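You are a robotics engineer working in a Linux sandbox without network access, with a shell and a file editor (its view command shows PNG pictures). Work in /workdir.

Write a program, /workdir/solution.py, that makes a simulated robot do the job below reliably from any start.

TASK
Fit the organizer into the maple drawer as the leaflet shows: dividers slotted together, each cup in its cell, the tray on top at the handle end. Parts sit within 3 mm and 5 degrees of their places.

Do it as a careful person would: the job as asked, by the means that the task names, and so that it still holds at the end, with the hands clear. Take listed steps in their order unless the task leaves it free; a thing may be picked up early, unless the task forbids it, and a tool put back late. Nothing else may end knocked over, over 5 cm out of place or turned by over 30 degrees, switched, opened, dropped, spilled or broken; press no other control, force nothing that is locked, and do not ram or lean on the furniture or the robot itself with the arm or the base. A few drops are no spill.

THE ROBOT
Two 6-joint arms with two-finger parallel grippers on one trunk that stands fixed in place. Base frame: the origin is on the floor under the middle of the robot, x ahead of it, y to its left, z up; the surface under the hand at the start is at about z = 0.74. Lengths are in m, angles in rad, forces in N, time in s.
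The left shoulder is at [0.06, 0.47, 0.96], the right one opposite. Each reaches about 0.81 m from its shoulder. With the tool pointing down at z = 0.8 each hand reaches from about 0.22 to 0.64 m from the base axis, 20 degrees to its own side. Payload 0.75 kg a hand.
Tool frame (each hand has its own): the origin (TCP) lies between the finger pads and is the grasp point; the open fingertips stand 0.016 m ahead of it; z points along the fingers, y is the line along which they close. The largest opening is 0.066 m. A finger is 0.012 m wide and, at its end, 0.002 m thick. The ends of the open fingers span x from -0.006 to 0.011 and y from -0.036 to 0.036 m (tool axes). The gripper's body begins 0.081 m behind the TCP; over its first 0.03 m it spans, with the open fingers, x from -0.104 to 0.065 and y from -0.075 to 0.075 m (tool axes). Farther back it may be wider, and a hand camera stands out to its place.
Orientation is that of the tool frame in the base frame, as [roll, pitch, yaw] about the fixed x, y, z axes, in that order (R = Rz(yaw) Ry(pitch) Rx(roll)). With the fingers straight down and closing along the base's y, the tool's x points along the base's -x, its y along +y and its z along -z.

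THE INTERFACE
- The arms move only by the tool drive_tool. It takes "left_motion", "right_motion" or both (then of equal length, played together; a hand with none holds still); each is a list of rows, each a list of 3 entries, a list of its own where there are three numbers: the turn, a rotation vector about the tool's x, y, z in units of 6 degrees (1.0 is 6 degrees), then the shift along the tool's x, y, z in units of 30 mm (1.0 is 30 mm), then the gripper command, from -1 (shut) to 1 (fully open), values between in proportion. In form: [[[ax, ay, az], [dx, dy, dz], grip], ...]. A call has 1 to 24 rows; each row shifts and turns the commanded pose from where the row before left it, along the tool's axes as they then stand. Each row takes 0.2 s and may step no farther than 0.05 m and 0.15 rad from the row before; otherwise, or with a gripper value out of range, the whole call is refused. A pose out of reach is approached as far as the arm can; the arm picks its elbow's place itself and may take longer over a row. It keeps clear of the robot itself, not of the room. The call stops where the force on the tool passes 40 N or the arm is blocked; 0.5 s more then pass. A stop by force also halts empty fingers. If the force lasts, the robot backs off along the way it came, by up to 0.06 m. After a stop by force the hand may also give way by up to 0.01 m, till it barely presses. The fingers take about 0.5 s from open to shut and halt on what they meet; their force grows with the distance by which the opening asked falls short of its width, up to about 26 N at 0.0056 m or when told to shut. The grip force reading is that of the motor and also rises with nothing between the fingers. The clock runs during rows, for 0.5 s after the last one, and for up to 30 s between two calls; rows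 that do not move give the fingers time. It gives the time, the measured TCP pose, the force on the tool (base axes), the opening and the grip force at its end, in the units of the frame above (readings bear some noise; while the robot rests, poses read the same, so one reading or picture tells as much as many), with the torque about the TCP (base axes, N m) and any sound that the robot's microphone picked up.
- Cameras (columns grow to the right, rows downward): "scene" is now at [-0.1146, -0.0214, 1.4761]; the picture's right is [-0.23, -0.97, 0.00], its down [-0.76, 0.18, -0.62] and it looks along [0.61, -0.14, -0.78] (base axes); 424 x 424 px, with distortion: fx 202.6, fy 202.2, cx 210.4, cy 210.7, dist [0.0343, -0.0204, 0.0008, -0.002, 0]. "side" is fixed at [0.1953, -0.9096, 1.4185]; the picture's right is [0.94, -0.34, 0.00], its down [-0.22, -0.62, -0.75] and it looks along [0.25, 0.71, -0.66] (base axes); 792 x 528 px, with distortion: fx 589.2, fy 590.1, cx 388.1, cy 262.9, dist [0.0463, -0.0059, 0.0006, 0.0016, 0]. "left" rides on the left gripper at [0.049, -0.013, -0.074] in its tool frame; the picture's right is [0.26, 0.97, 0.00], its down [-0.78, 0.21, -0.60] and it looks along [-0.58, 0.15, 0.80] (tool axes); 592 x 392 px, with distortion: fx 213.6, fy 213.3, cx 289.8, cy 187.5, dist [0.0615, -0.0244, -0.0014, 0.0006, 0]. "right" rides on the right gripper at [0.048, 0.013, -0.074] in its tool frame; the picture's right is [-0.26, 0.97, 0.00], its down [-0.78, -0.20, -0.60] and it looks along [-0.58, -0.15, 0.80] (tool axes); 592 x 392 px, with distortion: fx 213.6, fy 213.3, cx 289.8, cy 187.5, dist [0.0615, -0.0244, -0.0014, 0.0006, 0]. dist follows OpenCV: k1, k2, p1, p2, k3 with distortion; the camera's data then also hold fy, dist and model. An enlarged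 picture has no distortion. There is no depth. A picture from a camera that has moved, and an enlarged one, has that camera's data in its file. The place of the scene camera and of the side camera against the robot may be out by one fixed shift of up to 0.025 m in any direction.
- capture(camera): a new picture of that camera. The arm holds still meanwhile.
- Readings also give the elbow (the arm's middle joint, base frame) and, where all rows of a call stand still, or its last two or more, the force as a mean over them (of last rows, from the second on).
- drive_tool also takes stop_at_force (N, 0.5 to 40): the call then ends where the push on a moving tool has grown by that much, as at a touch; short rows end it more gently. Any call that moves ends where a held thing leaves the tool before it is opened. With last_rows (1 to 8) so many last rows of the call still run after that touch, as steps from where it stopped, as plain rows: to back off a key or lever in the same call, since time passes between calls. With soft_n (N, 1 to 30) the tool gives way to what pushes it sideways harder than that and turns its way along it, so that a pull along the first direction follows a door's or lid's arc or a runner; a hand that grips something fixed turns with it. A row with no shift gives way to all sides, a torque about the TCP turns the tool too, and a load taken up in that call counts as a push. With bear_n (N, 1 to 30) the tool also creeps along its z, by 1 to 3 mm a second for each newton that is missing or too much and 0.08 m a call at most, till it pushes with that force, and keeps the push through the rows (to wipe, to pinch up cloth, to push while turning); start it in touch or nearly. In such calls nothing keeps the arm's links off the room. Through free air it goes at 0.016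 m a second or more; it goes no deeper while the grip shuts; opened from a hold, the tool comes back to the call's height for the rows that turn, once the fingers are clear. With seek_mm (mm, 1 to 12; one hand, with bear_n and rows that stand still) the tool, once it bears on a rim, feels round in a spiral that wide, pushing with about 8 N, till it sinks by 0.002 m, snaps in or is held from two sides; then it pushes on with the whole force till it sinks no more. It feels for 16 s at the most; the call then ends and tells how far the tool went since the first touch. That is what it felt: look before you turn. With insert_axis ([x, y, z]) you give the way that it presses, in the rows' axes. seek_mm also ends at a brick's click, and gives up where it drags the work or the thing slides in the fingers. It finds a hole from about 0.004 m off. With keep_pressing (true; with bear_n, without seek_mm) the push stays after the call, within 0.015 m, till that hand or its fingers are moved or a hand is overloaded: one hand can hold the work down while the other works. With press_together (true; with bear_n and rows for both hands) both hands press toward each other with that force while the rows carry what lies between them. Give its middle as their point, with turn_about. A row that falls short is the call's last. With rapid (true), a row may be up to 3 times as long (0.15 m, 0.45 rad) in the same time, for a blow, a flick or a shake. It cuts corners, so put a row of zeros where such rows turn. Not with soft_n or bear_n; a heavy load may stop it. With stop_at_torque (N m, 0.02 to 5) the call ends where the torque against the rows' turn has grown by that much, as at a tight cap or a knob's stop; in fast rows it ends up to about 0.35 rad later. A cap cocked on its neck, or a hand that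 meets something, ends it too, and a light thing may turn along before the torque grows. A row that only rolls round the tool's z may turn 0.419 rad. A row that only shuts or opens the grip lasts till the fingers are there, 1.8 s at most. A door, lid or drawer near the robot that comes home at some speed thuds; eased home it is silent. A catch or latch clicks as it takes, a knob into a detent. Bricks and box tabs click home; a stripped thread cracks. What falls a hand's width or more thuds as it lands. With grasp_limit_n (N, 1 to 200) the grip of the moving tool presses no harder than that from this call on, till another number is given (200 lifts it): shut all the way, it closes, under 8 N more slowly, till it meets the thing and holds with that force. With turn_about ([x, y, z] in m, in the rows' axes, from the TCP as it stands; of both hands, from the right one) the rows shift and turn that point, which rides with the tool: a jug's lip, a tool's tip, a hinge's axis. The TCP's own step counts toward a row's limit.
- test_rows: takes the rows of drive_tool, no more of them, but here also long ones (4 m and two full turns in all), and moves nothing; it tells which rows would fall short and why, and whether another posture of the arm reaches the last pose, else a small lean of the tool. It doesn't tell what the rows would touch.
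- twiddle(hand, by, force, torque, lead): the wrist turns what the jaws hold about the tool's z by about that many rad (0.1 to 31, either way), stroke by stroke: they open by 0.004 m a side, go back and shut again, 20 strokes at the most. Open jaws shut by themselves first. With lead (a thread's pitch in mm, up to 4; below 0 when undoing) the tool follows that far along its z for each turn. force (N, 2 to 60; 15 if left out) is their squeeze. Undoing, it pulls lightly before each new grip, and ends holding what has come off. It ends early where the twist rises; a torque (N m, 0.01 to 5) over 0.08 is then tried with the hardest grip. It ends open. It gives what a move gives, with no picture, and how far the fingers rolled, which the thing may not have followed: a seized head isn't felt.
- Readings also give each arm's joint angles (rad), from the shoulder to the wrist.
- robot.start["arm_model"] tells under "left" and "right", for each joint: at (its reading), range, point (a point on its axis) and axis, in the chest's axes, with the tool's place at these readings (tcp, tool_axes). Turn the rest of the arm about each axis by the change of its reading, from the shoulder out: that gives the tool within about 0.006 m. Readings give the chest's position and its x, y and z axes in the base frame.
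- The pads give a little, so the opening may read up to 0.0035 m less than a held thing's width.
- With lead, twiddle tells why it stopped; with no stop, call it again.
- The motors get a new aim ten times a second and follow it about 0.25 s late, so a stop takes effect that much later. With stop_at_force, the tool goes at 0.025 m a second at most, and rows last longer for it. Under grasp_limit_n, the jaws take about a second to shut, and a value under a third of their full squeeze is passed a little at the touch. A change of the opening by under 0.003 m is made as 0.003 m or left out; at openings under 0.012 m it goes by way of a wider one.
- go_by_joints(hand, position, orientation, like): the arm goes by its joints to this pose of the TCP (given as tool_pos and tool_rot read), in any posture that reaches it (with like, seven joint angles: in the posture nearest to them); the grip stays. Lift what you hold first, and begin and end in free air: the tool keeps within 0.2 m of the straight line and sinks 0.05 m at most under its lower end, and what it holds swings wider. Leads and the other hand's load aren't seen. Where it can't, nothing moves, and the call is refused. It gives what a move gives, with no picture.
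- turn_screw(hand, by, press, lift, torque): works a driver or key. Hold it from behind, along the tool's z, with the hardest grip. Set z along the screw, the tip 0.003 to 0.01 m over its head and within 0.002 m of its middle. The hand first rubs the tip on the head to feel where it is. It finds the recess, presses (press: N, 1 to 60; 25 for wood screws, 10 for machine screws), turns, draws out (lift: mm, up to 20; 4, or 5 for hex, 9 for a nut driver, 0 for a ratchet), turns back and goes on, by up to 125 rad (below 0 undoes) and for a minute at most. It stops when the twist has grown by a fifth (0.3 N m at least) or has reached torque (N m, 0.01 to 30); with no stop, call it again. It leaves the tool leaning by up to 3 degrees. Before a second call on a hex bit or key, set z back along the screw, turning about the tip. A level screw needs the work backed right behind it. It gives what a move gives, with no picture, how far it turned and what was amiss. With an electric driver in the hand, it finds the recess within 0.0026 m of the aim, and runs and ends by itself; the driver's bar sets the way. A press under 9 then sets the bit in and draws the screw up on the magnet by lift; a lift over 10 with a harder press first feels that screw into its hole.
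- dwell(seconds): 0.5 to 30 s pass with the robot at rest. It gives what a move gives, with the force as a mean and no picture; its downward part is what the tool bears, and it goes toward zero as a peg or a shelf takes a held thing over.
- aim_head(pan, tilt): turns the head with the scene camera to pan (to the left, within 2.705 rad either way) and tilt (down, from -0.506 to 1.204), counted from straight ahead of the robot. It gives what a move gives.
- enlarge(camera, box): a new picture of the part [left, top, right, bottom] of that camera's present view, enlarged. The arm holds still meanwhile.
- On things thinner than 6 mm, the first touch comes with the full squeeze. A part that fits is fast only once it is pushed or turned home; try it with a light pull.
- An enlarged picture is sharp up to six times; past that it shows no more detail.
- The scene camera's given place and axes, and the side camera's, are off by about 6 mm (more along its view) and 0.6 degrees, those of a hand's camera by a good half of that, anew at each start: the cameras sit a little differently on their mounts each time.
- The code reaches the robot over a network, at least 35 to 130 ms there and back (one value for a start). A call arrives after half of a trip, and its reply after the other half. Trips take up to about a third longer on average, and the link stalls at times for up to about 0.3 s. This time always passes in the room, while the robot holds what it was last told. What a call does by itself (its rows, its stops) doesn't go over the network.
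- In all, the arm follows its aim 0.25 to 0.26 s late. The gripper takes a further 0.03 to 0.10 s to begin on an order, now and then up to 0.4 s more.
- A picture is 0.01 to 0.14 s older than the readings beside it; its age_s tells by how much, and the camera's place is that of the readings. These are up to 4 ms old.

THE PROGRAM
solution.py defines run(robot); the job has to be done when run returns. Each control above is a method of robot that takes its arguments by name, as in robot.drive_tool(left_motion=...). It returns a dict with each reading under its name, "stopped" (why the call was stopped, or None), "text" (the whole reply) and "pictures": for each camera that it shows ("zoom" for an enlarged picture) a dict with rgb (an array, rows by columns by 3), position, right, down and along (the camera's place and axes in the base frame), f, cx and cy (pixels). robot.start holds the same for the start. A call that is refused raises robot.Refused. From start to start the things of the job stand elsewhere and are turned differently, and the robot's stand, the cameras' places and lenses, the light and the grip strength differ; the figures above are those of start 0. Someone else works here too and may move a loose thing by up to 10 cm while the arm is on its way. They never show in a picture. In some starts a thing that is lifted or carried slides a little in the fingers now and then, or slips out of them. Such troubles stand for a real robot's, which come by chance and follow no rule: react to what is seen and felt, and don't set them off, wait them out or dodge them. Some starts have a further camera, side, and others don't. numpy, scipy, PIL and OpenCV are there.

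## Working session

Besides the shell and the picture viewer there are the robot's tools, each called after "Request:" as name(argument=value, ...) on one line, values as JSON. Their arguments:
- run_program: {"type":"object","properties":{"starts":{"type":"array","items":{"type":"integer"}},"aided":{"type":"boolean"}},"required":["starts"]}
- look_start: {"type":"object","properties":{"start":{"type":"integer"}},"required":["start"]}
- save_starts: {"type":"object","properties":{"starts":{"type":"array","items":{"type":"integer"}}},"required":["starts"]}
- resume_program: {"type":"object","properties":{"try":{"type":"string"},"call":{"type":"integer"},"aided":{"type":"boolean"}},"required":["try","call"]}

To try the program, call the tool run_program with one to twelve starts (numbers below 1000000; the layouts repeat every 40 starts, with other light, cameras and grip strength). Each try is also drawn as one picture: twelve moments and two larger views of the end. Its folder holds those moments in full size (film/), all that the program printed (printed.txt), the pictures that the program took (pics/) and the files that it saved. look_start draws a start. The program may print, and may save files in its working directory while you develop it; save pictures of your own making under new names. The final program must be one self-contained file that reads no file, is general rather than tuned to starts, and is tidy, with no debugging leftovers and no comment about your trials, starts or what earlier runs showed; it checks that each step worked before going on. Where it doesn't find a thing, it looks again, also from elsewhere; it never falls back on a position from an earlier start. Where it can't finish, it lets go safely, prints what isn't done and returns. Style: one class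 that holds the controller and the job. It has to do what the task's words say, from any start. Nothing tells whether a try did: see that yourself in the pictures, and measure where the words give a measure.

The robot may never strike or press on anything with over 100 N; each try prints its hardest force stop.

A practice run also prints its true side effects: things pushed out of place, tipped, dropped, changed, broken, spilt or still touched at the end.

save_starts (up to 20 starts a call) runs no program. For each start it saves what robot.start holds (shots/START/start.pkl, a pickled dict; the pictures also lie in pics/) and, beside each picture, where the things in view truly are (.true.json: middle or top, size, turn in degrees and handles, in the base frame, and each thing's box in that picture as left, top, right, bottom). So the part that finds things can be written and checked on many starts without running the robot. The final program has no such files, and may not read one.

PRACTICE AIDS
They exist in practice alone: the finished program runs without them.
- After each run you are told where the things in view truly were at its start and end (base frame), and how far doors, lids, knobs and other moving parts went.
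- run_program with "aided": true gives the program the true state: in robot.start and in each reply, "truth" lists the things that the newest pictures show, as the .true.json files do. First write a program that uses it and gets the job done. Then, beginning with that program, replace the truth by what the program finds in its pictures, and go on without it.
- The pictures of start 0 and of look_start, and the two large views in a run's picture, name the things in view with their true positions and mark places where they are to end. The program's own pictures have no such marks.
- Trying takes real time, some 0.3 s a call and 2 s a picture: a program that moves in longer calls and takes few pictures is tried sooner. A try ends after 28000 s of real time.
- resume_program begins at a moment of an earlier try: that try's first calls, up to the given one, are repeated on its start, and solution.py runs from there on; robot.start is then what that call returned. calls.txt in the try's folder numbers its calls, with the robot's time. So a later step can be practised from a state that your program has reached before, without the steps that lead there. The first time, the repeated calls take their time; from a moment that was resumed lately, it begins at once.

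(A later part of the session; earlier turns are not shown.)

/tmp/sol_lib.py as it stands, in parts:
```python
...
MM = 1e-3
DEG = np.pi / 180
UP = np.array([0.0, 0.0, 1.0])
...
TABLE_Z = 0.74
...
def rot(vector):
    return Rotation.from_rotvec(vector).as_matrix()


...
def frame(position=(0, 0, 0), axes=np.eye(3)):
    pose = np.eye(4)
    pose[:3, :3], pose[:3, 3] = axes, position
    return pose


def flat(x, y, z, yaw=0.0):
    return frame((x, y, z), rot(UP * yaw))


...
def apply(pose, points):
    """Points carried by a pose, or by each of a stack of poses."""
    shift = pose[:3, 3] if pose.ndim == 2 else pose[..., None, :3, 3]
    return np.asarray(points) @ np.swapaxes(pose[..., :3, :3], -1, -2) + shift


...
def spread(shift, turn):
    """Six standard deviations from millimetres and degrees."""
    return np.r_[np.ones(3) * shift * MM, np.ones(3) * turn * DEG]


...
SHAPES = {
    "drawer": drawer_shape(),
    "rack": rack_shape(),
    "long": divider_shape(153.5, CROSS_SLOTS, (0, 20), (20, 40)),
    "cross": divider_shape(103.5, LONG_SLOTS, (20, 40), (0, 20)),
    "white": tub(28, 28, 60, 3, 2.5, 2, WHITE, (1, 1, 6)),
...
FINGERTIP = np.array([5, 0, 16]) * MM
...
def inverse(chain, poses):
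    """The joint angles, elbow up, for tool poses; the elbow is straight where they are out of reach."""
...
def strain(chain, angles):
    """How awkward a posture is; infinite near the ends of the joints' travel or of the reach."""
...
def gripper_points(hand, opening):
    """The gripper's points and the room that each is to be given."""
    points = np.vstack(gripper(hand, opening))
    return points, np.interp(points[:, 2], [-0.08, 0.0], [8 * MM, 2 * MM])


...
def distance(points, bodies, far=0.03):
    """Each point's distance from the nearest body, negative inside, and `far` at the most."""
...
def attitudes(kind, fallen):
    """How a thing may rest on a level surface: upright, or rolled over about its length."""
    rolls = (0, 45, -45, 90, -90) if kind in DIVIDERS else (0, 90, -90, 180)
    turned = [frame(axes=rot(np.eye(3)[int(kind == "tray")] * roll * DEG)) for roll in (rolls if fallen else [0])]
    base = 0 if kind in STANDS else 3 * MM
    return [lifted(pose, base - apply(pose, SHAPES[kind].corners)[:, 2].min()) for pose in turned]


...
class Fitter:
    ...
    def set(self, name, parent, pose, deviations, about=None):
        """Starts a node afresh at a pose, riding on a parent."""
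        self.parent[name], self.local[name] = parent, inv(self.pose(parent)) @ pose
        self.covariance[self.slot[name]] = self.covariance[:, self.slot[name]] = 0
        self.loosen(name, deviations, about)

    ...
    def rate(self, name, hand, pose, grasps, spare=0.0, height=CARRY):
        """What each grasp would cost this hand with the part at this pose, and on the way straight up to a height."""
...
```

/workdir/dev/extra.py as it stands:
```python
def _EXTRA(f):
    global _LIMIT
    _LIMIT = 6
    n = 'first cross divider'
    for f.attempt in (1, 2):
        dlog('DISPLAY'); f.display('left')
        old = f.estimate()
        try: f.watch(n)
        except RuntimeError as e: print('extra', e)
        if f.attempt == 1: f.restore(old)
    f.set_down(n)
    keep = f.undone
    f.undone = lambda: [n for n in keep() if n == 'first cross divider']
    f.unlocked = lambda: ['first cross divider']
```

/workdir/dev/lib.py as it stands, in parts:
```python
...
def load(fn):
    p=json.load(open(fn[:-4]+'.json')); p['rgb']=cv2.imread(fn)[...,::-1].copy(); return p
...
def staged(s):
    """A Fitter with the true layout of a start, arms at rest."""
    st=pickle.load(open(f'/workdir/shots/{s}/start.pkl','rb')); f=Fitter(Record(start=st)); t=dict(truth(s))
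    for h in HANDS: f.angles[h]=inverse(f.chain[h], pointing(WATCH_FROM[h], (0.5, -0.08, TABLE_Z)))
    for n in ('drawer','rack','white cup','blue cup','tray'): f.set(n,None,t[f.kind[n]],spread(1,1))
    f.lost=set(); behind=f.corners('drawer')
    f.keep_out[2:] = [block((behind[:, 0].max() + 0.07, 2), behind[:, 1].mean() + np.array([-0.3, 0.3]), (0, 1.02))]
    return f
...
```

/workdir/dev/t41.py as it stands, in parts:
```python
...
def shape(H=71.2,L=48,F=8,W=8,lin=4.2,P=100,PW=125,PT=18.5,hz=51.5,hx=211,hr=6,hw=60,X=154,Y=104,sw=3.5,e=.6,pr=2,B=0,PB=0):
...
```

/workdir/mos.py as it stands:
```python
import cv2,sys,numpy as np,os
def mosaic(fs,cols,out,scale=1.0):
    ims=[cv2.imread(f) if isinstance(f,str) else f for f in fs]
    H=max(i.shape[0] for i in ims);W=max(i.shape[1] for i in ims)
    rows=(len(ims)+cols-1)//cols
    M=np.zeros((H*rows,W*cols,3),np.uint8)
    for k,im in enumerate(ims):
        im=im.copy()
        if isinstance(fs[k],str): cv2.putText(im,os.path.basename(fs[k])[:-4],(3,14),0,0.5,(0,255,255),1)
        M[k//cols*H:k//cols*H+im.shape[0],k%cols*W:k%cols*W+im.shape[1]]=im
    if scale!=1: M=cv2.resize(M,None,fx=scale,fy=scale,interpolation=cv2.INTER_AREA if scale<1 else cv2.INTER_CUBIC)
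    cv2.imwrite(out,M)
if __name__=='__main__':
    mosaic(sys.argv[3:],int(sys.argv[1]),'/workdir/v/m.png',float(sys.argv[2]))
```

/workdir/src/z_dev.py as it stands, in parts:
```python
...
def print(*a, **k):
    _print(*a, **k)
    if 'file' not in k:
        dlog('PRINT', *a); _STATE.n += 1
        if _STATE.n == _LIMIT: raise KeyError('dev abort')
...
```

```bash
cd /workdir; cat dev/lib.py dev/ed.py mkresume.sh build.sh; ls runs | tail -8; ls runs/031* | head -40
```

```text
import sys,json,glob,pickle,time,os
sys.path.insert(0,'/workdir')
from mos import mosaic
open('/tmp/sol_lib.py','w').write(''.join(open(_f).read() for _f in sorted(glob.glob('/workdir/src/[a-y]_*.py'))))
exec(compile(open('/tmp/sol_lib.py').read(),'/tmp/sol_lib.py','exec'))
ESTIMATE = ('parent', 'local', 'slack', 'covariance')
np.set_printoptions(suppress=True,linewidth=200,precision=3)
def load(fn):
    p=json.load(open(fn[:-4]+'.json')); p['rgb']=cv2.imread(fn)[...,::-1].copy(); return p
KIND={'maple drawer case':'drawer','long divider':'long','cross divider':'cross','blue organizer cup':'blue','white organizer cup':'white','sliding top tray':'tray','divider board':'rack'}
def tposes(things):
    out=[]
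    for t in things:
        k=KIND.get(t['name'])
        if not k: continue
        y=np.radians(t['yaw']+(90 if k=='rack' else 0)); T=flat(*t['centre'][:2],t['centre'][2]-t['size'][2]/2,y)
        if k=='drawer': T=T@frame([.0275,0,0])
        out.append((k,T))
    return out
def truth(s):
    T={}
    for f in glob.glob(f'/workdir/shots/{s%40}/pics/*.true.json'):
        for t in json.load(open(f))['things']: T[(t['name'],tuple(t['centre']))]=t
    o=tposes([T[k] for k in sorted(T)])
    if not any(k=='rack' for k,_ in o):
        d=[T for k,T in o if k in('long','cross')]; R=d[0].copy(); R[:3,3]=np.mean([T[:3,3] for T in d],0); R[2,3]=.74; o.append(('rack',R))
    return o
def draw(v,r,scale=2):
    im=cv2.resize(v.rgb[...,::-1],None,fx=scale,fy=scale,interpolation=cv2.INTER_CUBIC)
    m=cv2.resize(v.free.astype(np.uint8),None,fx=scale,fy=scale,interpolation=cv2.INTER_NEAREST)
    cs,_=cv2.findContours(m,cv2.RETR_LIST,cv2.CHAIN_APPROX_SIMPLE); cv2.drawContours(im,cs,-1,(255,128,0),1)
    if r is not None:
      for u,n,g in zip(r.edges.pixel,r.edges.normal,r.good):
        t=n[::-1]*[1,-1]; a=(u+.5-2*t)*scale-.5;b=(u+.5+2*t)*scale-.5
        cv2.line(im,tuple((a*16).astype(int).tolist()),tuple((b*16).astype(int).tolist()),(0,255,0) if g else (0,0,255),1,cv2.LINE_AA,4)
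    return im
def staged(s):
    """A Fitter with the true layout of a start, arms at rest."""
    st=pickle.load(open(f'/workdir/shots/{s}/start.pkl','rb')); f=Fitter(Record(start=st)); t=dict(truth(s))
    for h in HANDS: f.angles[h]=inverse(f.chain[h], pointing(WATCH_FROM[h], (0.5, -0.08, TABLE_Z)))
    for n in ('drawer','rack','white cup','blue cup','tray'): f.set(n,None,t[f.kind[n]],spread(1,1))
    f.lost=set(); behind=f.corners('drawer')
    f.keep_out[2:] = [block((behind[:, 0].max() + 0.07, 2), behind[:, 1].mean() + np.array([-0.3, 0.3]), (0, 1.02))]
    return f
def gdesc(g):
    T=g.pose; p=apply(T,FINGERTIP)*1e3
    return f'({p[0]:.0f},{p[1]:.0f} l{np.degrees(np.arcsin(T[0,2])):.0f} w{g.width*1e3:.0f})'
class Run:
    def __init__(s,d):
        s.d=d='/workdir/runs/'+d; s.L=L=pickle.load(open(d+'/log.pkl','rb')); st=L['start']
        for c,p in st['pictures'].items(): p['rgb']=cv2.imread(f'{d}/pics/000_{c}.png')
        s.f=Fitter(Record(start=st)); s.snaps=L['snaps']
        fs=sorted((f for f in glob.glob(d+'/pics/*.png') if not os.path.basename(f).startswith('000')),key=lambda f:int(os.path.basename(f).split('_')[0]))
        s.files=dict(zip([i+1 for i,l in enumerate(L['log']) if l[2].get('pictures')],fs))
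    def pic(s,n):
        p=next(iter(s.L['log'][n-1][2]['pictures'].values())); return dict(p,rgb=cv2.imread(s.files[n])[...,::-1].copy())
    def at(s,call,which='pre'):
        sn=[x for x in s.snaps if x['call']==call and 'names' in x][0]; vars(s.f).update(deepcopy(sn[which]))
        return s.f,{c:s.pic(p['call']) for c,p in sn['pictures'].items()},sn['names']
def sub(fn,a,b,n=1):
    s=open(fn).read(); assert s.count(a)==n,(fn,a,s.count(a)); open(fn,'w').write(s.replace(a,b))
def between(fn,a,b,new):
    s=open(fn).read(); i=s.index(a); j=s.index(b,i); open(fn,'w').write(s[:i]+new+s[j:])
A,B,W,C,D,J,Z=['/workdir/src/'+x for x in ('a_geom.py','b_vision.py','b_wsearch.py','c_arm.py','d_robot.py','e_job.py','z_dev.py')]
#!/bin/bash
# mkresume.sh run lookcall [which] : dev build that goes on from the logged estimate at that look
cd /workdir
python - "$@" <<'PY'
import sys,pickle,base64,zlib,glob
sys.path.insert(0,'/workdir/dev')
from lib import *
R=Run(sys.argv[1]); sn=[x for x in R.snaps if x['call']==int(sys.argv[2]) and 'names' in x][0][sys.argv[3] if len(sys.argv)>3 else 'pre']
st=deepcopy(R.L['start'])
for p in st['pictures'].values(): p['rgb']=np.zeros_like(p['rgb'])
blob=base64.b64encode(zlib.compress(pickle.dumps((st,sn)))).decode()
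src=''.join(open(f).read() for f in sorted(glob.glob('/workdir/src/[a-z]_*.py')))
src=src.replace("    f = Fitter(rec)\n","""    import base64, zlib
    st, sn = pickle.loads(zlib.decompress(base64.b64decode(_BLOB))); rec.start = st
    f = Fitter(rec); vars(f).update(sn); f.note(robot.start)
    for h in HANDS: f.reckon_aim(h)
    _EXTRA(f)
""").replace("start=_bare(robot.start)","start=_bare(st)")
extra=open('/workdir/dev/extra.py').read()
open('/workdir/solution.py','w').write(src+f"\n_BLOB='{blob}'\n"+extra)
PY
python -m py_compile solution.py && wc solution.py
#!/bin/bash
# build.sh [final]
cd /workdir
if [ "$1" = final ]; then cat src/[a-y]_*.py > solution.py; else cat src/[a-z]_*.py > solution.py; fi
python -m py_compile solution.py && wc -l solution.py
031_start259
031_start260
031_start261
031_start262
031_start264
031_start265
031_start266
031_start267
runs/031_start255:
calls.txt
film
film.png
pics
printed.txt
solution.py

runs/031_start256:
calls.txt
film
film.png
pics
printed.txt
solution.py

runs/031_start257:
calls.txt
film
film.png
pics
printed.txt
solution.py

runs/031_start258:
calls.txt
film
film.png
pics
printed.txt
solution.py

runs/031_start259:
calls.txt
film
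film.png
pics
printed.txt
solution.py
```

```bash
cd /workdir; cat runs/031_start257/printed.txt; echo; cat runs/031_start261/printed.txt; ls runs/031_start257/film; tail -3 runs/031_start257/calls.txt | cut -c1-200; ls runs/031_start257/pics | tail -30; cat src/z_dev.py; cat dev/extra.py
```

```text
blue cup: it slipped out of the fingers
blue cup: no way to carry it
blue cup: no way to carry it
blue cup: no way to carry it
blue cup: no way to carry it
blue cup: no way to carry it
blue cup: no sight of the blue cup
blue cup: no way to carry it
Not done: blue cup, tray

blue cup: the blue cup isn't where it was
blue cup: no way to carry it
blue cup: no way to carry it
blue cup: no way to carry it
blue cup: no way to carry it
blue cup: no way to carry it
blue cup: no way to carry it
blue cup: no way to carry it
Not done: blue cup, tray
00_0s.png
01_49s.png
02_116s.png
03_181s.png
04_261s.png
05_369s.png
06_460s.png
07_645s.png
08_895s.png
09_1107s.png
10_1300s.png
11_1478s.png
964 1477.8 s enlarge
965 1478.0 s enlarge
966 1478.1 s enlarge
980_zoom.json
980_zoom.png
981_zoom.json
981_zoom.png
982_zoom.json
982_zoom.png
983_zoom.json
983_zoom.png
984_zoom.json
984_zoom.png
987_zoom.json
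987_zoom.png
988_zoom.json
988_zoom.png
989_zoom.json
989_zoom.png
991_zoom.json
991_zoom.png
992_zoom.json
992_zoom.png
993_zoom.json
993_zoom.png
996_zoom.json
996_zoom.png
997_zoom.json
997_zoom.png
998_zoom.json
998_zoom.png
999_zoom.json
999_zoom.png


# ======================= development only
import pickle, time, traceback, sys, os
np.set_printoptions(suppress=True, linewidth=220, precision=2)
_LOG = open('dev.txt', 'w')
_STATE = Record(calls=0, truth=None, n=0, t=0, fits=[], moves=[], snaps=[], looks=[])
def dlog(*a):
    print(f'[{_STATE.calls}]', *a, file=_LOG, flush=True)
def _bare(r): return {a: (b if a != 'pictures' else {c: {d: e for d, e in p.items() if d != 'rgb'} for c, p in b.items()}) for a, b in r.items()}
class _Rec:
    def __init__(s, robot):
        s._r = robot; s.start = robot.start; s.Refused = robot.Refused; s.log = []
    def __getattr__(s, name):
        def call(**k):
            r = getattr(s._r, name)(**k); _STATE.calls += 1
            if r.get('truth') and r.get('pictures'): _STATE.truth = r['truth']
            _STATE.t = r.get('time_s', _STATE.t); _STATE.reply = r
            for p in (r.get('pictures') or {}).values(): p['call'] = _STATE.calls
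            s.log.append((name, k, _bare(r)))
            odd = [l for l in r.get('text', '').split('\n') if any(w in l for w in ('reach', 'short', 'sound', 'heard', 'thud'))]
            if r.get('stopped') or odd: dlog('REPLY', name, r.get('stopped'), '|', odd)
            return r
        return call
_KIND = {'maple drawer case': 'drawer', 'long divider': 'long', 'cross divider': 'cross', 'blue organizer cup': 'blue', 'white organizer cup': 'white', 'sliding top tray': 'tray', 'divider board': 'rack'}
def _wrap(name, after=None, before=None):
    old = getattr(Fitter, name)
    def new(self, *a, **k):
        t0 = time.time(); pre = before(self, *a, **k) if before else None
        r = old(self, *a, **k)
        if after: after(self, r, time.time() - t0, pre, *a, **k)
        return r
    setattr(Fitter, name, new)
def _tw(t): return str(np.round(t / spread(1, 1), 1))
def _short(n): return ''.join(w[0] for w in n.split()) if ' ' in n else n
def _draw(v, r):
    scale = 1.5 if v.rgb.shape[1] < 700 else 1
    im = cv2.resize(v.rgb[..., ::-1], None, fx=scale, fy=scale, interpolation=cv2.INTER_CUBIC)
    m = cv2.resize(v.free.astype(np.uint8), None, fx=scale, fy=scale, interpolation=cv2.INTER_NEAREST)
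    cv2.drawContours(im, cv2.findContours(m, cv2.RETR_LIST, cv2.CHAIN_APPROX_SIMPLE)[0], -1, (255, 128, 0), 1)
    if r is not None:
        for u, n, g in zip(r.edges.pixel, r.edges.normal, r.good):
            t = n[::-1] * [1, -1]; a = (u + .5 - 2 * t) * scale - .5; b = (u + .5 + 2 * t) * scale - .5
            cv2.line(im, tuple((a * 16).astype(int).tolist()), tuple((b * 16).astype(int).tolist()), (0, 255, 0) if g else (0, 0, 255), 1, cv2.LINE_AA, 4)
    return im
def _true(self, n):
    if not _STATE.truth: return ''
    T = _STATE.truth['things'] if isinstance(_STATE.truth, dict) else _STATE.truth
    c = self.corners(n).mean(0) if n != 'drawer' else apply(self.pose(n), np.array([-.0275, 0, .05]))
    t = min((t for t in T if _KIND.get(t['name']) == self.kind[n]), key=lambda t: np.linalg.norm(c - t['centre']), default=None)
    return '' if t is None else f" vs truth {np.round((c - t['centre']) * 1e3).astype(int)} tilt {t.get('tilt')}"
def _rel(self, n):
    if n in PLAN and 'drawer' not in self.lost:
        t = offset(np.eye(4), inv(self.nearest_place(n)) @ self.pose(n))
        if np.abs(t[:2]).max() < .03:
            J = adjoint(inv(self.pose(n))) @ (self.influence(n) - self.influence('drawer'))
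            return ' rel ' + _tw(t) + ' sd ' + str(np.round(np.sqrt(np.diag(J @ self.covariance @ J.T)) / spread(1, 1), 1))
    return ''
def _m1(self, r, dt, pre, views, names, *a, **k): _STATE.looks.append((r, views))
_wrap('measure', _m1)
ESTIMATE = ('parent', 'local', 'slack', 'covariance')
def _snap(self): return deepcopy({k: vars(self)[k] for k in (*ESTIMATE, 'angles', 'width', 'lost', 'eyes', 'keep_out', 'grip', 'opening', 'focus', 'attempt')})
def _w0(self, pictures, names, *a, **k):
    _STATE.looks = []; return _snap(self)
def _w1(self, r, dt, pre, pictures, names, guesses, *a, **k):
    n = names[0]; L = _STATE.looks; best, views = [l for l in L if hasattr(l[0], 'estimate')][-1]
    if views:
        ims = []
        for j, v in enumerate(views.values()):
            sel = best.edges.pair // len(names) == j if hasattr(best, 'edges') else None
            ims.append(_draw(v, None if sel is None else Record(edges=pick(best.edges, sel), good=best.good[sel])))
        H = max(i.shape[0] for i in ims)
        cv2.imwrite(f'fit{_STATE.calls:03d}.jpg', np.hstack([cv2.copyMakeBorder(i, 0, H - i.shape[0], 0, 0, 0) for i in ims]), [cv2.IMWRITE_JPEG_QUALITY, 80])
    dlog(f'  look {dt:.1f}s', ''.join(c[0] for c in views), ' '.join(_short(x) + ':' + '/'.join(f'{100 * s:.0f}' for s in best.share[:, j]) for j, x in enumerate(names)).replace('drawer', 'D'), f'= {r[n]:.2f}',
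         [round(l[0].merit) for l in L], 'inn', _tw(offset(np.eye(4), inv(pre['local'][n]) @ self.local[n])) if n not in self.lost else np.round(self.pose(n)[:3, 3], 3), _rel(self, n), _true(self, n))
    _STATE.snaps.append(dict(call=_STATE.calls, names=list(names), pre=pre, post=_snap(self), pictures={c: {d: e for d, e in p.items() if d != 'rgb'} for c, p in pictures.items()}))
_wrap('weigh', _w1, _w0)
def _f1(self, r, dt, pre, hand, postures, *a, **k):
    c = self.chain[hand]; e = offset(forward(c, postures[-1]), forward(c, self.angles[hand]))
    dlog(f'    mv {hand[0]} n{len(postures)} d{np.linalg.norm(forward(c, postures[-1])[:3, 3] - forward(c, pre)[:3, 3]) * 1e3:.1f} err', np.round(e[:3] * 1e3, 1), 'q', np.round((self.angles[hand] - postures[-1]) * 1e3).astype(int), 'w', self.width[hand])
    _STATE.moves.append((hand, pre, postures[-1], self.angles[hand], len(postures), _STATE.calls, _STATE.t))
_wrap('follow', _f1, lambda self, hand, *a, **k: self.angles[hand].copy())
def _g(g):
    T = g.pose
    return f'tip {np.round(apply(T, FINGERTIP) * 1e3)} z {np.round(T[:3, 2], 2)} w {getattr(g, "width", 0) * 1e3:.0f}'
_wrap('plan', lambda self, r, dt, pre, name: dlog(f'PLAN {name} {dt:.1f}s cost {r.cost:.1f}', r.hand, _g(r.grasp), 'RELAY' if hasattr(r, 'relay') else f'z {r.place[2, 3]:.3f}' if r.meeting is None else f'> {_g(r.second)} at {np.round(r.meeting[:3, 3], 2)}'))
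for _n in ('grasp', 'hand_over', 'put', 'calibrate', 'press', 'locate', 'install', 'inspect', 'set_down', 'forget', 'enter', 'let_go', 'drag', 'shove'):
    _wrap(_n, None, lambda self, *a, _n=_n, **k: dlog(_n.upper(), [x for x in a if isinstance(x, (str, bool))], f't={_STATE.t}'))
_wrap('locate', None, lambda self, name, view: _STATE.snaps.append(dict(call=_STATE.calls, locate=name, pre=_snap(self))))
_wrap('calibrate', lambda self, r, dt, pre, hand: dlog('  slack', np.round(self.slack[hand] * 1e3), 'mount', _tw(offset(self.mount[hand], self.local[hand + ' camera'])), 'trim', np.round(self.trim[hand] * 1e3).tolist()))
_wrap('jaws', lambda self, r, dt, pre, hand, o: dlog('    jaws', hand, round(o, 3), self.width[hand]))
_wrap('travel', lambda self, r, dt, pre, hand, goal: dlog(f'    travel {hand} {dt:.1f}s', np.round(goal, 2)))
_print = print
def print(*a, **k):
    _print(*a, **k)
    if 'file' not in k:
        dlog('PRINT', *a); _STATE.n += 1
        if _STATE.n == _LIMIT: raise KeyError('dev abort')
_LIMIT = 12
def run(robot):
    rec = _Rec(robot); t0 = time.time(); c0 = time.process_time()
    f = Fitter(rec)
    try: f.work()
    except Exception:
        dlog(traceback.format_exc()); _print(traceback.format_exc()[-600:])
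    finally:
        _print('real', round(time.time() - t0), 'cpu', round(time.process_time() - c0), 'calls', _STATE.calls, 'sim', _STATE.t)
        pickle.dump(dict(log=rec.log, moves=_STATE.moves, snaps=_STATE.snaps, start=_bare(robot.start)), open('log.pkl', 'wb'))
def _EXTRA(f):
    global _LIMIT
    _LIMIT = 6
    n = 'first cross divider'
    for f.attempt in (1, 2):
        dlog('DISPLAY'); f.display('left')
        old = f.estimate()
        try: f.watch(n)
        except RuntimeError as e: print('extra', e)
        if f.attempt == 1: f.restore(old)
    f.set_down(n)
    keep = f.undone
    f.undone = lambda: [n for n in keep() if n == 'first cross divider']
    f.unlocked = lambda: ['first cross divider']
```

View /workdir/runs/031_start257/film/11_1478s.png

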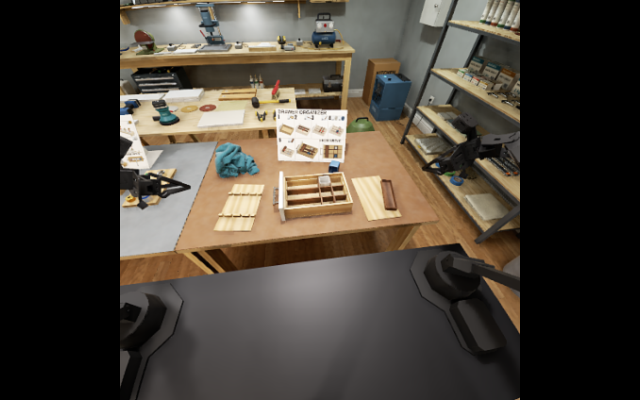

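View /workdir/runs/031_start257/pics/999_zoom.png

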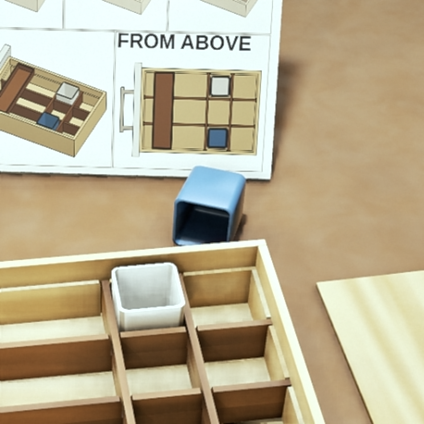

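```bash
cd /workdir; ls runs/031_start261/film; python - <<'E'
import json,glob
for s in (17,21,0):
    T={}
    for f in glob.glob(f'/workdir/shots/{s}/pics/*.true.json'):
        for t in json.load(open(f))['things']: T[(t['name'],tuple(t['centre']))]=t
    for k in sorted(T): t=T[k]; print(s,t['name'],t['centre'],t['size'],t['yaw'])
E
```

```text
00_0s.png
01_26s.png
02_55s.png
03_114s.png
04_159s.png
05_198s.png
06_250s.png
07_314s.png
08_392s.png
09_557s.png
10_689s.png
11_841s.png
17 blue organizer cup [0.689, -0.309, 0.774] [0.056, 0.056, 0.06] 176.0
17 cross divider [0.544, 0.222, 0.766] [0.207, 0.006, 0.04] -8.0
17 cross divider [0.55, 0.264, 0.766] [0.207, 0.006, 0.04] -8.0
17 divider board [0.553, 0.285, 0.75] [0.17, 0.3, 0.02] -98.0
17 long divider [0.556, 0.306, 0.766] [0.307, 0.006, 0.04] -8.0
17 long divider [0.562, 0.347, 0.766] [0.307, 0.006, 0.04] -8.0
17 maple drawer case [0.555, -0.071, 0.79] [0.379, 0.25, 0.1] -90.0
17 sliding top tray [0.522, -0.479, 0.757] [0.056, 0.206, 0.022] -103.0
17 white organizer cup [0.467, -0.327, 0.776] [0.056, 0.056, 0.06] -94.0
21 blue organizer cup [0.747, -0.351, 0.774] [0.056, 0.056, 0.06] -105.0
21 cross divider [0.568, 0.226, 0.766] [0.207, 0.006, 0.04] -3.0
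21 cross divider [0.57, 0.268, 0.766] [0.207, 0.006, 0.04] -3.0
21 long divider [0.573, 0.31, 0.766] [0.307, 0.006, 0.04] -3.0
21 long divider [0.575, 0.352, 0.766] [0.307, 0.006, 0.04] -3.0
21 maple drawer case [0.576, -0.061, 0.79] [0.379, 0.25, 0.1] -93.0
21 sliding top tray [0.585, -0.465, 0.757] [0.056, 0.206, 0.022] -101.0
21 white organizer cup [0.511, -0.331, 0.776] [0.056, 0.056, 0.06] -102.0
0 blue organizer cup [0.581, -0.431, 0.776] [0.056, 0.056, 0.06] -43.0
0 cross divider [0.483, 0.17, 0.766] [0.207, 0.006, 0.04] 19.0
0 cross divider [0.496, 0.131, 0.766] [0.207, 0.006, 0.04] 19.0
0 cup board [0.466, -0.5, 0.743] [0.17, 0.3, 0.006] -86.0
0 divider board [0.476, 0.19, 0.75] [0.17, 0.3, 0.02] -71.0
0 long divider [0.455, 0.249, 0.766] [0.307, 0.006, 0.04] 19.0
0 long divider [0.469, 0.21, 0.766] [0.307, 0.006, 0.04] 19.0
0 maple drawer case [0.449, -0.177, 0.79] [0.379, 0.25, 0.1] 90.0
0 sliding top tray [0.469, -0.547, 0.757] [0.056, 0.206, 0.022] -86.0
0 white organizer cup [0.344, -0.465, 0.776] [0.056, 0.056, 0.06] 14.0
```

```bash
cd /workdir; python - <<'E'
import glob,os,cv2,json,numpy as np
fs=sorted(glob.glob('runs/031_start261/pics/*.png'),key=lambda f:int(os.path.basename(f).split('_')[0]))
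ims=[cv2.imread(f) for f in fs[-8:]]
print([os.path.basename(f) for f in fs[-8:]],[i.shape for i in ims])
ims=[cv2.resize(i,(int(i.shape[1]*300/i.shape[0]),300)) for i in ims]
rows=[np.hstack(ims[:4]),np.hstack(ims[4:])]
W=max(r.shape[1] for r in rows)
cv2.imwrite('v/a261.png',np.vstack([cv2.copyMakeBorder(r,0,0,0,W-r.shape[1],0) for r in rows]))
E
cat src/b_wsearch.py; nproc
```

```text
['626_zoom.png', '627_zoom.png', '628_zoom.png', '629_zoom.png', '630_zoom.png', '631_zoom.png', '632_zoom.png', '633_zoom.png'] [(424, 424, 3), (424, 424, 3), (424, 424, 3), (393, 592, 3), (393, 592, 3), (424, 424, 3), (393, 592, 3), (393, 592, 3)]


def overhead(view, known, material, among, grid=3 * MM):
    """The changes of colour and of a material's tint, by direction, as they would be seen looking straight down.

    The known bodies are struck out; for a search among them, only their edges."""
    eye, axes = view.pose[:3, 3], np.array([[0, -1, 0], [-1, 0, 0], [0, 0, -1.0]])
    (near, far), (right, left) = WORK_AREA + [-0.3, 0.4]
    above = Record(pose=frame(eye, axes), f=(eye[2] - TABLE_Z) / grid, centre=np.array([left - eye[1], far - eye[0]]) / grid)
    above.free = np.ones((int((far - near) / grid), int((left - right) / grid)), np.uint8)
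    pixels = np.dstack(np.indices(above.free.shape)[::-1])
    ground = eye + np.dstack([(pixels - above.centre) / above.f, above.free]) * (eye[2] - TABLE_Z) @ axes
    source = project(view, ground)[0]
    free = cv2.erode(sample(view.free * (view.rgb.max(2) > 0), source), np.ones((5, 5)))
    look = sample(cv2.GaussianBlur(view.look, (0, 0), 0.6), source)
    table = (free > 0) & (np.abs(ground[..., :2] - WORK_AREA.mean(1)) < 0.4 * np.ptp(WORK_AREA, axis=1)).all(2)
    look -= np.median(look[table], 0) if table.any() else 0
    tint = cv2.inRange(look, *map(np.array, TINTS[material])) / 255
    look = cv2.GaussianBlur(np.dstack([look / LOOK_SPREAD, tint]).astype(np.float32), (0, 0), 0.7)
    for shape, pose in known:
        edges = project(above, apply(pose, shape.points))[0].round().astype(np.int32)
        if among:
            cv2.polylines(free, np.stack([edges, edges], 1), False, 0, 2)
        else:
            cv2.fillConvexPoly(free, cv2.convexHull(edges), 0)
    steps = [1.5 * np.array([np.cos(turn), np.sin(turn)]) for turn in np.arange(16) * np.pi / 8]
    above.changes = np.array([sample(look, pixels + step) - sample(look, pixels - step) for step in steps]) * free[..., None]
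    above.changes[..., :3] /= np.sqrt((above.changes[..., :3] ** 2).sum(3, keepdims=True) + 0.15)
    above.material = material
    return above


def scan(view, group, area, turns, reach=30):
    """Scores and level poses, within an area, at which a group of bodies that stand together may be."""
    windows = np.lib.stride_tricks.sliding_window_view(view.changes, (2 * reach + 1,) * 2, (1, 2))
    height = np.mean([apply(pose, shape.corners)[:, 2].max() for shape, pose in group])
    grid = (view.pose[2, 3] - TABLE_Z - 0.7 * height) / view.f
    span = 2 * reach * grid
    counts = np.ceil(np.ptp(area, axis=1) / span)
    cells = [(low + high + span * np.arange(1 - count, count, 2)) / 2 for (low, high), count in zip(area, counts)]
    found = []
    for x, y, yaws in product(*cells, np.array_split(turns, max(int(np.ptp(turns) / 0.35), 1))):
        middle = flat(x, y, TABLE_Z, yaws.mean())
        e = join([outline(view, [(shape, middle @ pose) for shape, pose in group], k, 3, clean=False) for k in range(len(group))])
        e = pick(e, slice(None, None, len(e.point) // 130 + 1))
        change = e.change / LOOK_SPREAD
        change /= np.sqrt((change ** 2).sum(1, keepdims=True) + 0.25)
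        change = np.c_[change, np.diff((e.sides == view.material).astype(int))].astype(np.float32)
        for yaw in yaws if len(change) else ():
            u, v = np.round(project(view, apply(flat(x, y, TABLE_Z, yaw) @ inv(middle), e.point))[0].T).astype(int) - reach
            way = np.round((np.arctan2(*e.normal.T[::-1]) - yaw + yaws.mean()) * 8 / np.pi).astype(int) % 16
            score = np.tensordot(change, windows[way, v.clip(0, windows.shape[1] - 1), u.clip(0, windows.shape[2] - 1)], 2)
            row, column = np.unravel_index(score.argmax(), score.shape)
            found.append((score.max() / len(change), flat(x - (row - reach) * grid, y - (column - reach) * grid, TABLE_Z, yaw)))
    return found


def spots(found, count=4, each=5):
    """The best of scored poses, without near repeats, in bunches by their place."""
    bunches = []
    for score, pose in sorted(found, key=lambda entry: -entry[0])[:150]:
        bunch = next((bunch for bunch in bunches if np.linalg.norm(bunch.poses[0][:3, 3] - pose[:3, 3]) < 0.06), None)
        if bunch is None:
            bunches.append(Record(score=score, poses=[pose]))
        elif score > 0.75 * bunch.score and all(np.abs(offset(pose, other) / spread(20, 15)).max() > 1 for other in bunch.poses):
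            bunch.poses.append(pose)
    return [bunch.poses[:each] for bunch in bunches[:count]]
2
```

View /workdir/v/a261.png

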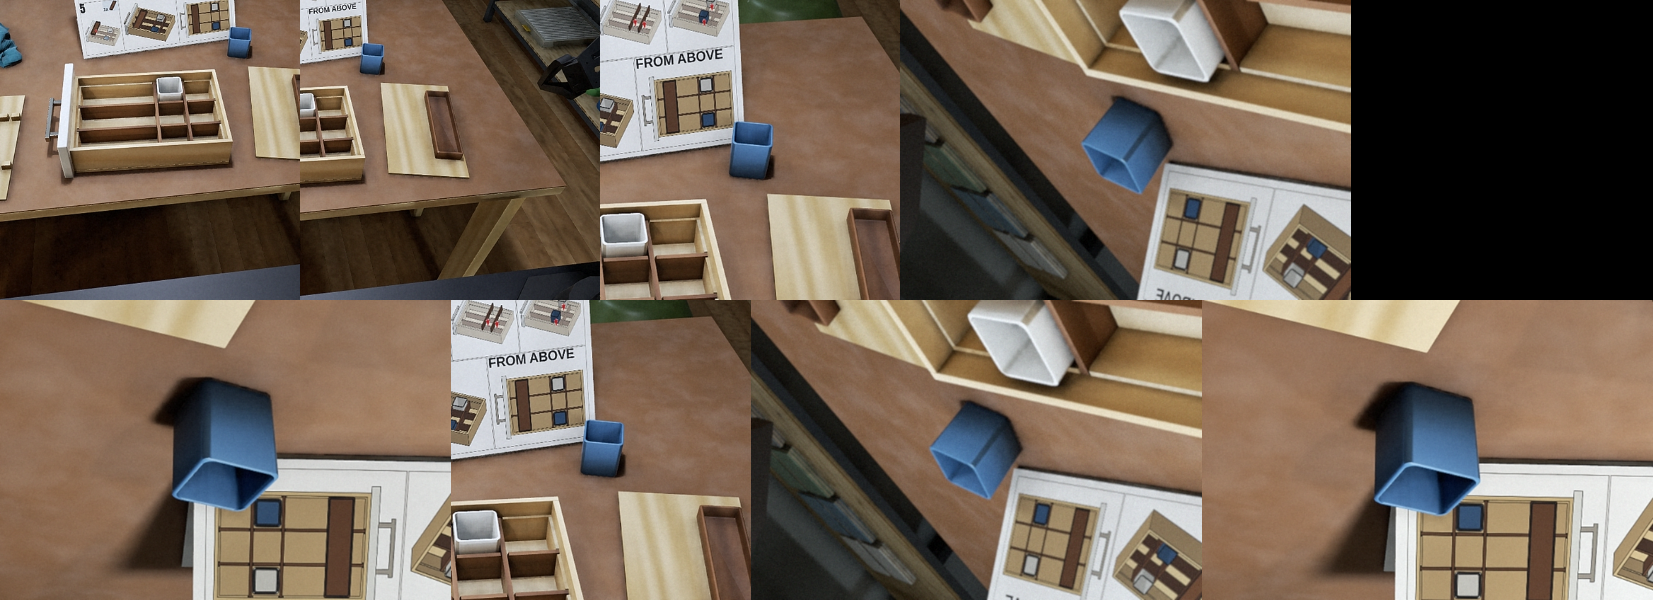

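```bash
cd /workdir; cp -r src src_old13; cat > dev/t70.py <<'E'
import sys; sys.path.insert(0,'/workdir/dev')
from lib import *
import lib
x,y,z=np.eye(3)
def fan(kind,places,leans,skews,clear=3):
    found=[]
    for (tip,closing,side,width,opening),flip,skew in product(places,(-1,1),skews):
        axes=rot(skew)@np.c_[np.cross(flip*closing,-side),flip*closing,-side]@rot(np.outer(leans*DEG,y))
        poses=np.array([frame(np.array(tip)*MM,t) for t in axes])@frame(-FINGERTIP)
        points=apply(poses,gripper_points('left',opening*MM)[0])
        free=distance(points,[(SHAPES[kind],np.eye(4))],4*MM).min(1)>clear*MM
        found+=[(p,width*MM,opening*MM,np.linalg.norm(skew)*8) for p in poses[free]]
    return Record(**dict(zip(("pose","width","opening","cost"),map(np.array,zip(*found)))))
def places(pinch=True):
    P=[]
    for across,other in ((x,y),(y,x)):
        for h,a in product((14,30,46),(-14,0,14)):
            if (h,a)!=(30,0): P.append((h*z+a*other,across,z,55,66))
        if pinch:
          for s,a in product((-1,1),(-8,8)): P.append((48*z+26*s*across+a*other,across,z,3,36))
    return P
f=staged(21); f.keep_out[2][0].low[0,0]=2
f.set('drawer',None,frame((-.1,.1,0))@f.pose('drawer'),spread(1,1))
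for n in('tray','white cup'): f.lost.add(n)
sh=f.chain['right'].points[1]
def reach(grasps,att,yaw,bent):
    lib.BENT=bent
    best=0
    for r in np.arange(.66,.85,.01):
        pose=flat(sh[0]+r,sh[1],TABLE_Z,yaw)@att; pose[:2,3]-=(apply(pose,np.array([0,0,.03]))-[sh[0]+r,sh[1],0])[:2]
        if np.isfinite(f.rate('blue cup','right',pose,grasps,height=.04).min()): best=r
        else: break
    return best
atts=attitudes('blue',True)
for an,att,yaws in (('up',atts[0],(0,15,30,45)),('lying',atts[1],(90,105,120,135,150,180,210,240,270)),('down',atts[3],(0,15,30,45))):
    up=att[2,:3]
    t=time.time()
    sets={'old':(f.grasps['blue'],.5),'old.3':(f.grasps['blue'],.3)}
    g0=fan('blue',places(),np.arange(-180,180,6),[0*z]); sets['wide.5']=(g0,.5); sets['wide.3']=(g0,.3)
    g1=fan('blue',places(),np.arange(-180,180,6),[up*a*DEG for a in (0,-12,12,-24,24,-36,36)],2); sets['skew.5']=(g1,.5); sets['skew.3']=(g1,.3)
    print(an,len(g0.pose),len(g1.pose),time.time()-t,[ (y_,np.round((flat(0,0,0,y_*DEG)@att)[:3,2],1)) for y_ in yaws[:1]])
    for k,(g,b) in sets.items(): print('  ',k,[round(reach(g,att,y_*DEG,b),2) for y_ in yaws],flush=True)
E
time python dev/t70.py
```

```text
up 2080 5408 0.7290759086608887 [(0, array([0., 0., 1.]))]
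   old [np.float64(0.76), np.float64(0.75), np.float64(0.73), np.float64(0.69)]
   old.3 [np.float64(0.76), np.float64(0.75), np.float64(0.73), np.float64(0.69)]
   wide.5 [np.float64(0.75), np.float64(0.76), np.float64(0.73), np.float64(0.7)]
   wide.3 [np.float64(0.75), np.float64(0.76), np.float64(0.73), np.float64(0.7)]
   skew.5 [np.float64(0.77), np.float64(0.76), np.float64(0.76), np.float64(0.73)]
   skew.3 [np.float64(0.77), np.float64(0.76), np.float64(0.76), np.float64(0.73)]
lying 2080 9944 0.5629823207855225 [(90, array([ 1., -0.,  0.]))]
   old [np.float64(0.74), np.float64(0.75), np.float64(0.73), np.float64(0.69), 0, 0, np.float64(0.66), np.float64(0.74), np.float64(0.75)]
   old.3 [np.float64(0.74), np.float64(0.75), np.float64(0.73), np.float64(0.69), 0, 0, np.float64(0.66), np.float64(0.74), np.float64(0.75)]
   wide.5 [np.float64(0.76), np.float64(0.76), np.float64(0.73), np.float64(0.69), 0, 0, np.float64(0.67), np.float64(0.74), np.float64(0.76)]
   wide.3 [np.float64(0.76), np.float64(0.76), np.float64(0.73), np.float64(0.69), 0, 0, np.float64(0.67), np.float64(0.74), np.float64(0.76)]
   skew.5 [np.float64(0.77), np.float64(0.76), np.float64(0.76), np.float64(0.72), np.float64(0.68), np.float64(0.68), np.float64(0.76), np.float64(0.77), np.float64(0.77)]
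   skew.3 [np.float64(0.77), np.float64(0.76), np.float64(0.76), np.float64(0.72), np.float64(0.68), np.float64(0.68), np.float64(0.76), np.float64(0.77), np.float64(0.77)]
down 2080 5408 0.5355474948883057 [(0, array([ 0., -0., -1.]))]
   old [np.float64(0.73), np.float64(0.74), np.float64(0.71), np.float64(0.68)]
   old.3 [np.float64(0.73), np.float64(0.74), np.float64(0.71), np.float64(0.68)]
   wide.5 [np.float64(0.75), np.float64(0.75), np.float64(0.72), np.float64(0.69)]
   wide.3 [np.float64(0.75), np.float64(0.75), np.float64(0.72), np.float64(0.69)]
   skew.5 [np.float64(0.75), np.float64(0.75), np.float64(0.74), np.float64(0.71)]
   skew.3 [np.float64(0.75), np.float64(0.75), np.float64(0.74), np.float64(0.71)]
real	0m31.322s
user	0m34.978s
sys	0m2.968s
```

```bash
cd /workdir; cat > dev/t71.py <<'E'
import sys; sys.path.insert(0,'/workdir/dev')
from lib import *
f=staged(21); c=f.chain['right']; print(c.points, c.limits, c.tool, sep='\n'); print(c.axes)
sh=c.points[1]
for L in (40,50,55,60,65,70,75,80,85):
  for flip in (0,np.pi):
    best=None
    for r in np.arange(.6,.85,.002):
        p=frame((sh[0]+r,sh[1],.786),rot([0,-L*DEG,0])@np.diag([-1.,1,-1])@rot(UP*flip))@frame(-FINGERTIP)
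        q=inverse(c,p)
        if q[2]>.5: best=(round(r,3),q, strain(c,q), round(apply(p,gripper_points('right',.066)[0])[:,2].min(),3))
    print(L,flip,best)
E
python dev/t71.py
```

```text
[[ 0.06  -0.47   0.912]
 [ 0.06  -0.47   0.96 ]
 [ 0.12  -0.47   1.26 ]
 [ 0.12  -0.47   1.46 ]
 [ 0.12  -0.47   1.56 ]
 [ 0.12  -0.47   1.665]]
[[-3.054  3.054]
 [-1.815  1.222]
 [ 0.035  3.107]
 [-3.054  3.054]
 [-1.833  2.199]
 [-3.054  3.054]]
[[ 1.    -0.001 -0.001  0.12 ]
 [ 0.001  1.    -0.    -0.47 ]
 [ 0.001  0.     1.     1.76 ]
 [ 0.     0.     0.     1.   ]]
[[ 0.  0.  1.]
 [ 0.  1. -0.]
 [ 0.  1. -0.]
 [ 0.  0.  1.]
 [-0.  1.  0.]
 [ 0. -0.  1.]]
40 0 (np.float64(0.732), array([-0.   ,  1.217,  0.533,  0.   ,  0.694, -0.001]), array(inf), np.float64(0.783))
40 3.141592653589793 (np.float64(0.74), array([ 0.   ,  1.231,  0.526, -0.   ,  0.685,  3.141]), array(inf), np.float64(0.783))
50 0 (np.float64(0.76), array([-0.   ,  1.277,  0.5  ,  0.   ,  0.493, -0.001]), array(inf), np.float64(0.782))
50 3.141592653589793 (np.float64(0.766), array([ 0.   ,  1.289,  0.501, -0.   ,  0.478,  3.141]), array(inf), np.float64(0.774))
55 0 (np.float64(0.77), array([-0.   ,  1.292,  0.518,  0.   ,  0.372, -0.001]), array(inf), np.float64(0.782))
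55 3.141592653589793 (np.float64(0.774), array([ 0.   ,  1.296,  0.54 , -0.   ,  0.345,  3.141]), array(inf), np.float64(0.76))
60 0 (np.float64(0.778), array([-0.   ,  1.308,  0.539,  0.001,  0.247, -0.001]), array(inf), np.float64(0.781))
60 3.141592653589793 (np.float64(0.784), array([ 0.   ,  1.342,  0.501, -0.001,  0.251,  3.142]), array(inf), np.float64(0.747))
65 0 (np.float64(0.786), array([-0.   ,  1.344,  0.522,  0.001,  0.141, -0.001]), array(inf), np.float64(0.772))
65 3.141592653589793 (np.float64(0.79), array([ 0.   ,  1.37 ,  0.502, -0.001,  0.135, -3.141]), array(inf), np.float64(0.734))
70 0 (np.float64(0.792), array([-0.   ,  1.383,  0.503,  0.006,  0.034, -0.004]), array(inf), np.float64(0.763))
70 3.141592653589793 (np.float64(0.794), array([ 0.   ,  1.4  ,  0.5  , -0.008,  0.019, -3.134]), array(inf), np.float64(0.721))
75 0 (np.float64(0.794), array([-0.   ,  1.404,  0.522,  3.139,  0.093, -3.141]), array(inf), np.float64(0.753))
75 3.141592653589793 (np.float64(0.794), array([ 0.   ,  1.414,  0.535, -3.14 ,  0.118, -0.002]), array(inf), np.float64(0.707))
80 0 (np.float64(0.794), array([-0.   ,  1.429,  0.536,  3.141,  0.218,  3.141]), array(inf), np.float64(0.742))
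80 3.141592653589793 (np.float64(0.794), array([ 0.   ,  1.451,  0.524, -3.141,  0.231, -0.001]), array(inf), np.float64(0.693))
85 0 (np.float64(0.794), array([-0.   ,  1.476,  0.504,  3.141,  0.321,  3.141]), array(inf), np.float64(0.732))
85 3.141592653589793 (np.float64(0.792), array([ 0.   ,  1.492,  0.507, -3.141,  0.341, -0.001]), array(inf), np.float64(0.679))
```

```bash
cd /workdir; python - <<'E'
s=open('dev/t70.py').read()
s=s.replace("product((14,30,46),(-14,0,14))","product((10,30,51),(-17,0,17))").replace("np.arange(.66,.85,.01)","np.arange(.66,.85,.005)")
s=s.replace("""    sets={'old':(f.grasps['blue'],.5),'old.3':(f.grasps['blue'],.3)}""","""    sets={}""")
s=s.replace("sets['wide.5']=(g0,.5); sets['wide.3']=(g0,.3)","sets['wide']=(g0,.5)").replace("; sets['skew.3']=(g1,.3)","; sets['skew+']=(g1,.49)")
s=s.replace("    lib.BENT=bent\n","    f.chain['right'].limits[1,1]=1.222+(.03 if bent<.5 else 0)\n").replace("best=r\n","best=float(r)\n").replace(",b),2)",",b),3)")
s=s.replace("(0,-12,12,-24,24,-36,36)","(0,-8,8,-16,16,-24,24,-36,36)").replace("(0,15,30,45))","(0,15,25,35,45))")
open('dev/t70.py','w').write(s)
E
time python dev/t70.py
```

```text
up 2080 8768 0.8504941463470459 [(0, array([0., 0., 1.]))]
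   wide [0.76, 0.77, 0.755, 0.73, 0.7]
   skew.5 [0.77, 0.77, 0.765, 0.76, 0.74]
   skew+ [0.775, 0.775, 0.77, 0.765, 0.745]
lying 2080 13840 0.6612169742584229 [(90, array([ 1., -0.,  0.]))]
   wide [0.765, 0.77, 0.74, 0.7, 0, 0, 0.67, 0.745, 0.765]
   skew.5 [0.77, 0.77, 0.77, 0.74, 0.7, 0.685, 0.765, 0.775, 0.77]
   skew+ [0.775, 0.775, 0.775, 0.745, 0.705, 0.69, 0.77, 0.78, 0.775]
down 2080 8768 0.6882989406585693 [(0, array([ 0., -0., -1.]))]
   wide [0.755, 0.755, 0.74, 0.72, 0.69]
   skew.5 [0.755, 0.755, 0.755, 0.75, 0.73]
   skew+ [0.765, 0.765, 0.76, 0.755, 0.735]
real	1m18.616s
user	1m46.347s
sys	0m5.907s
```

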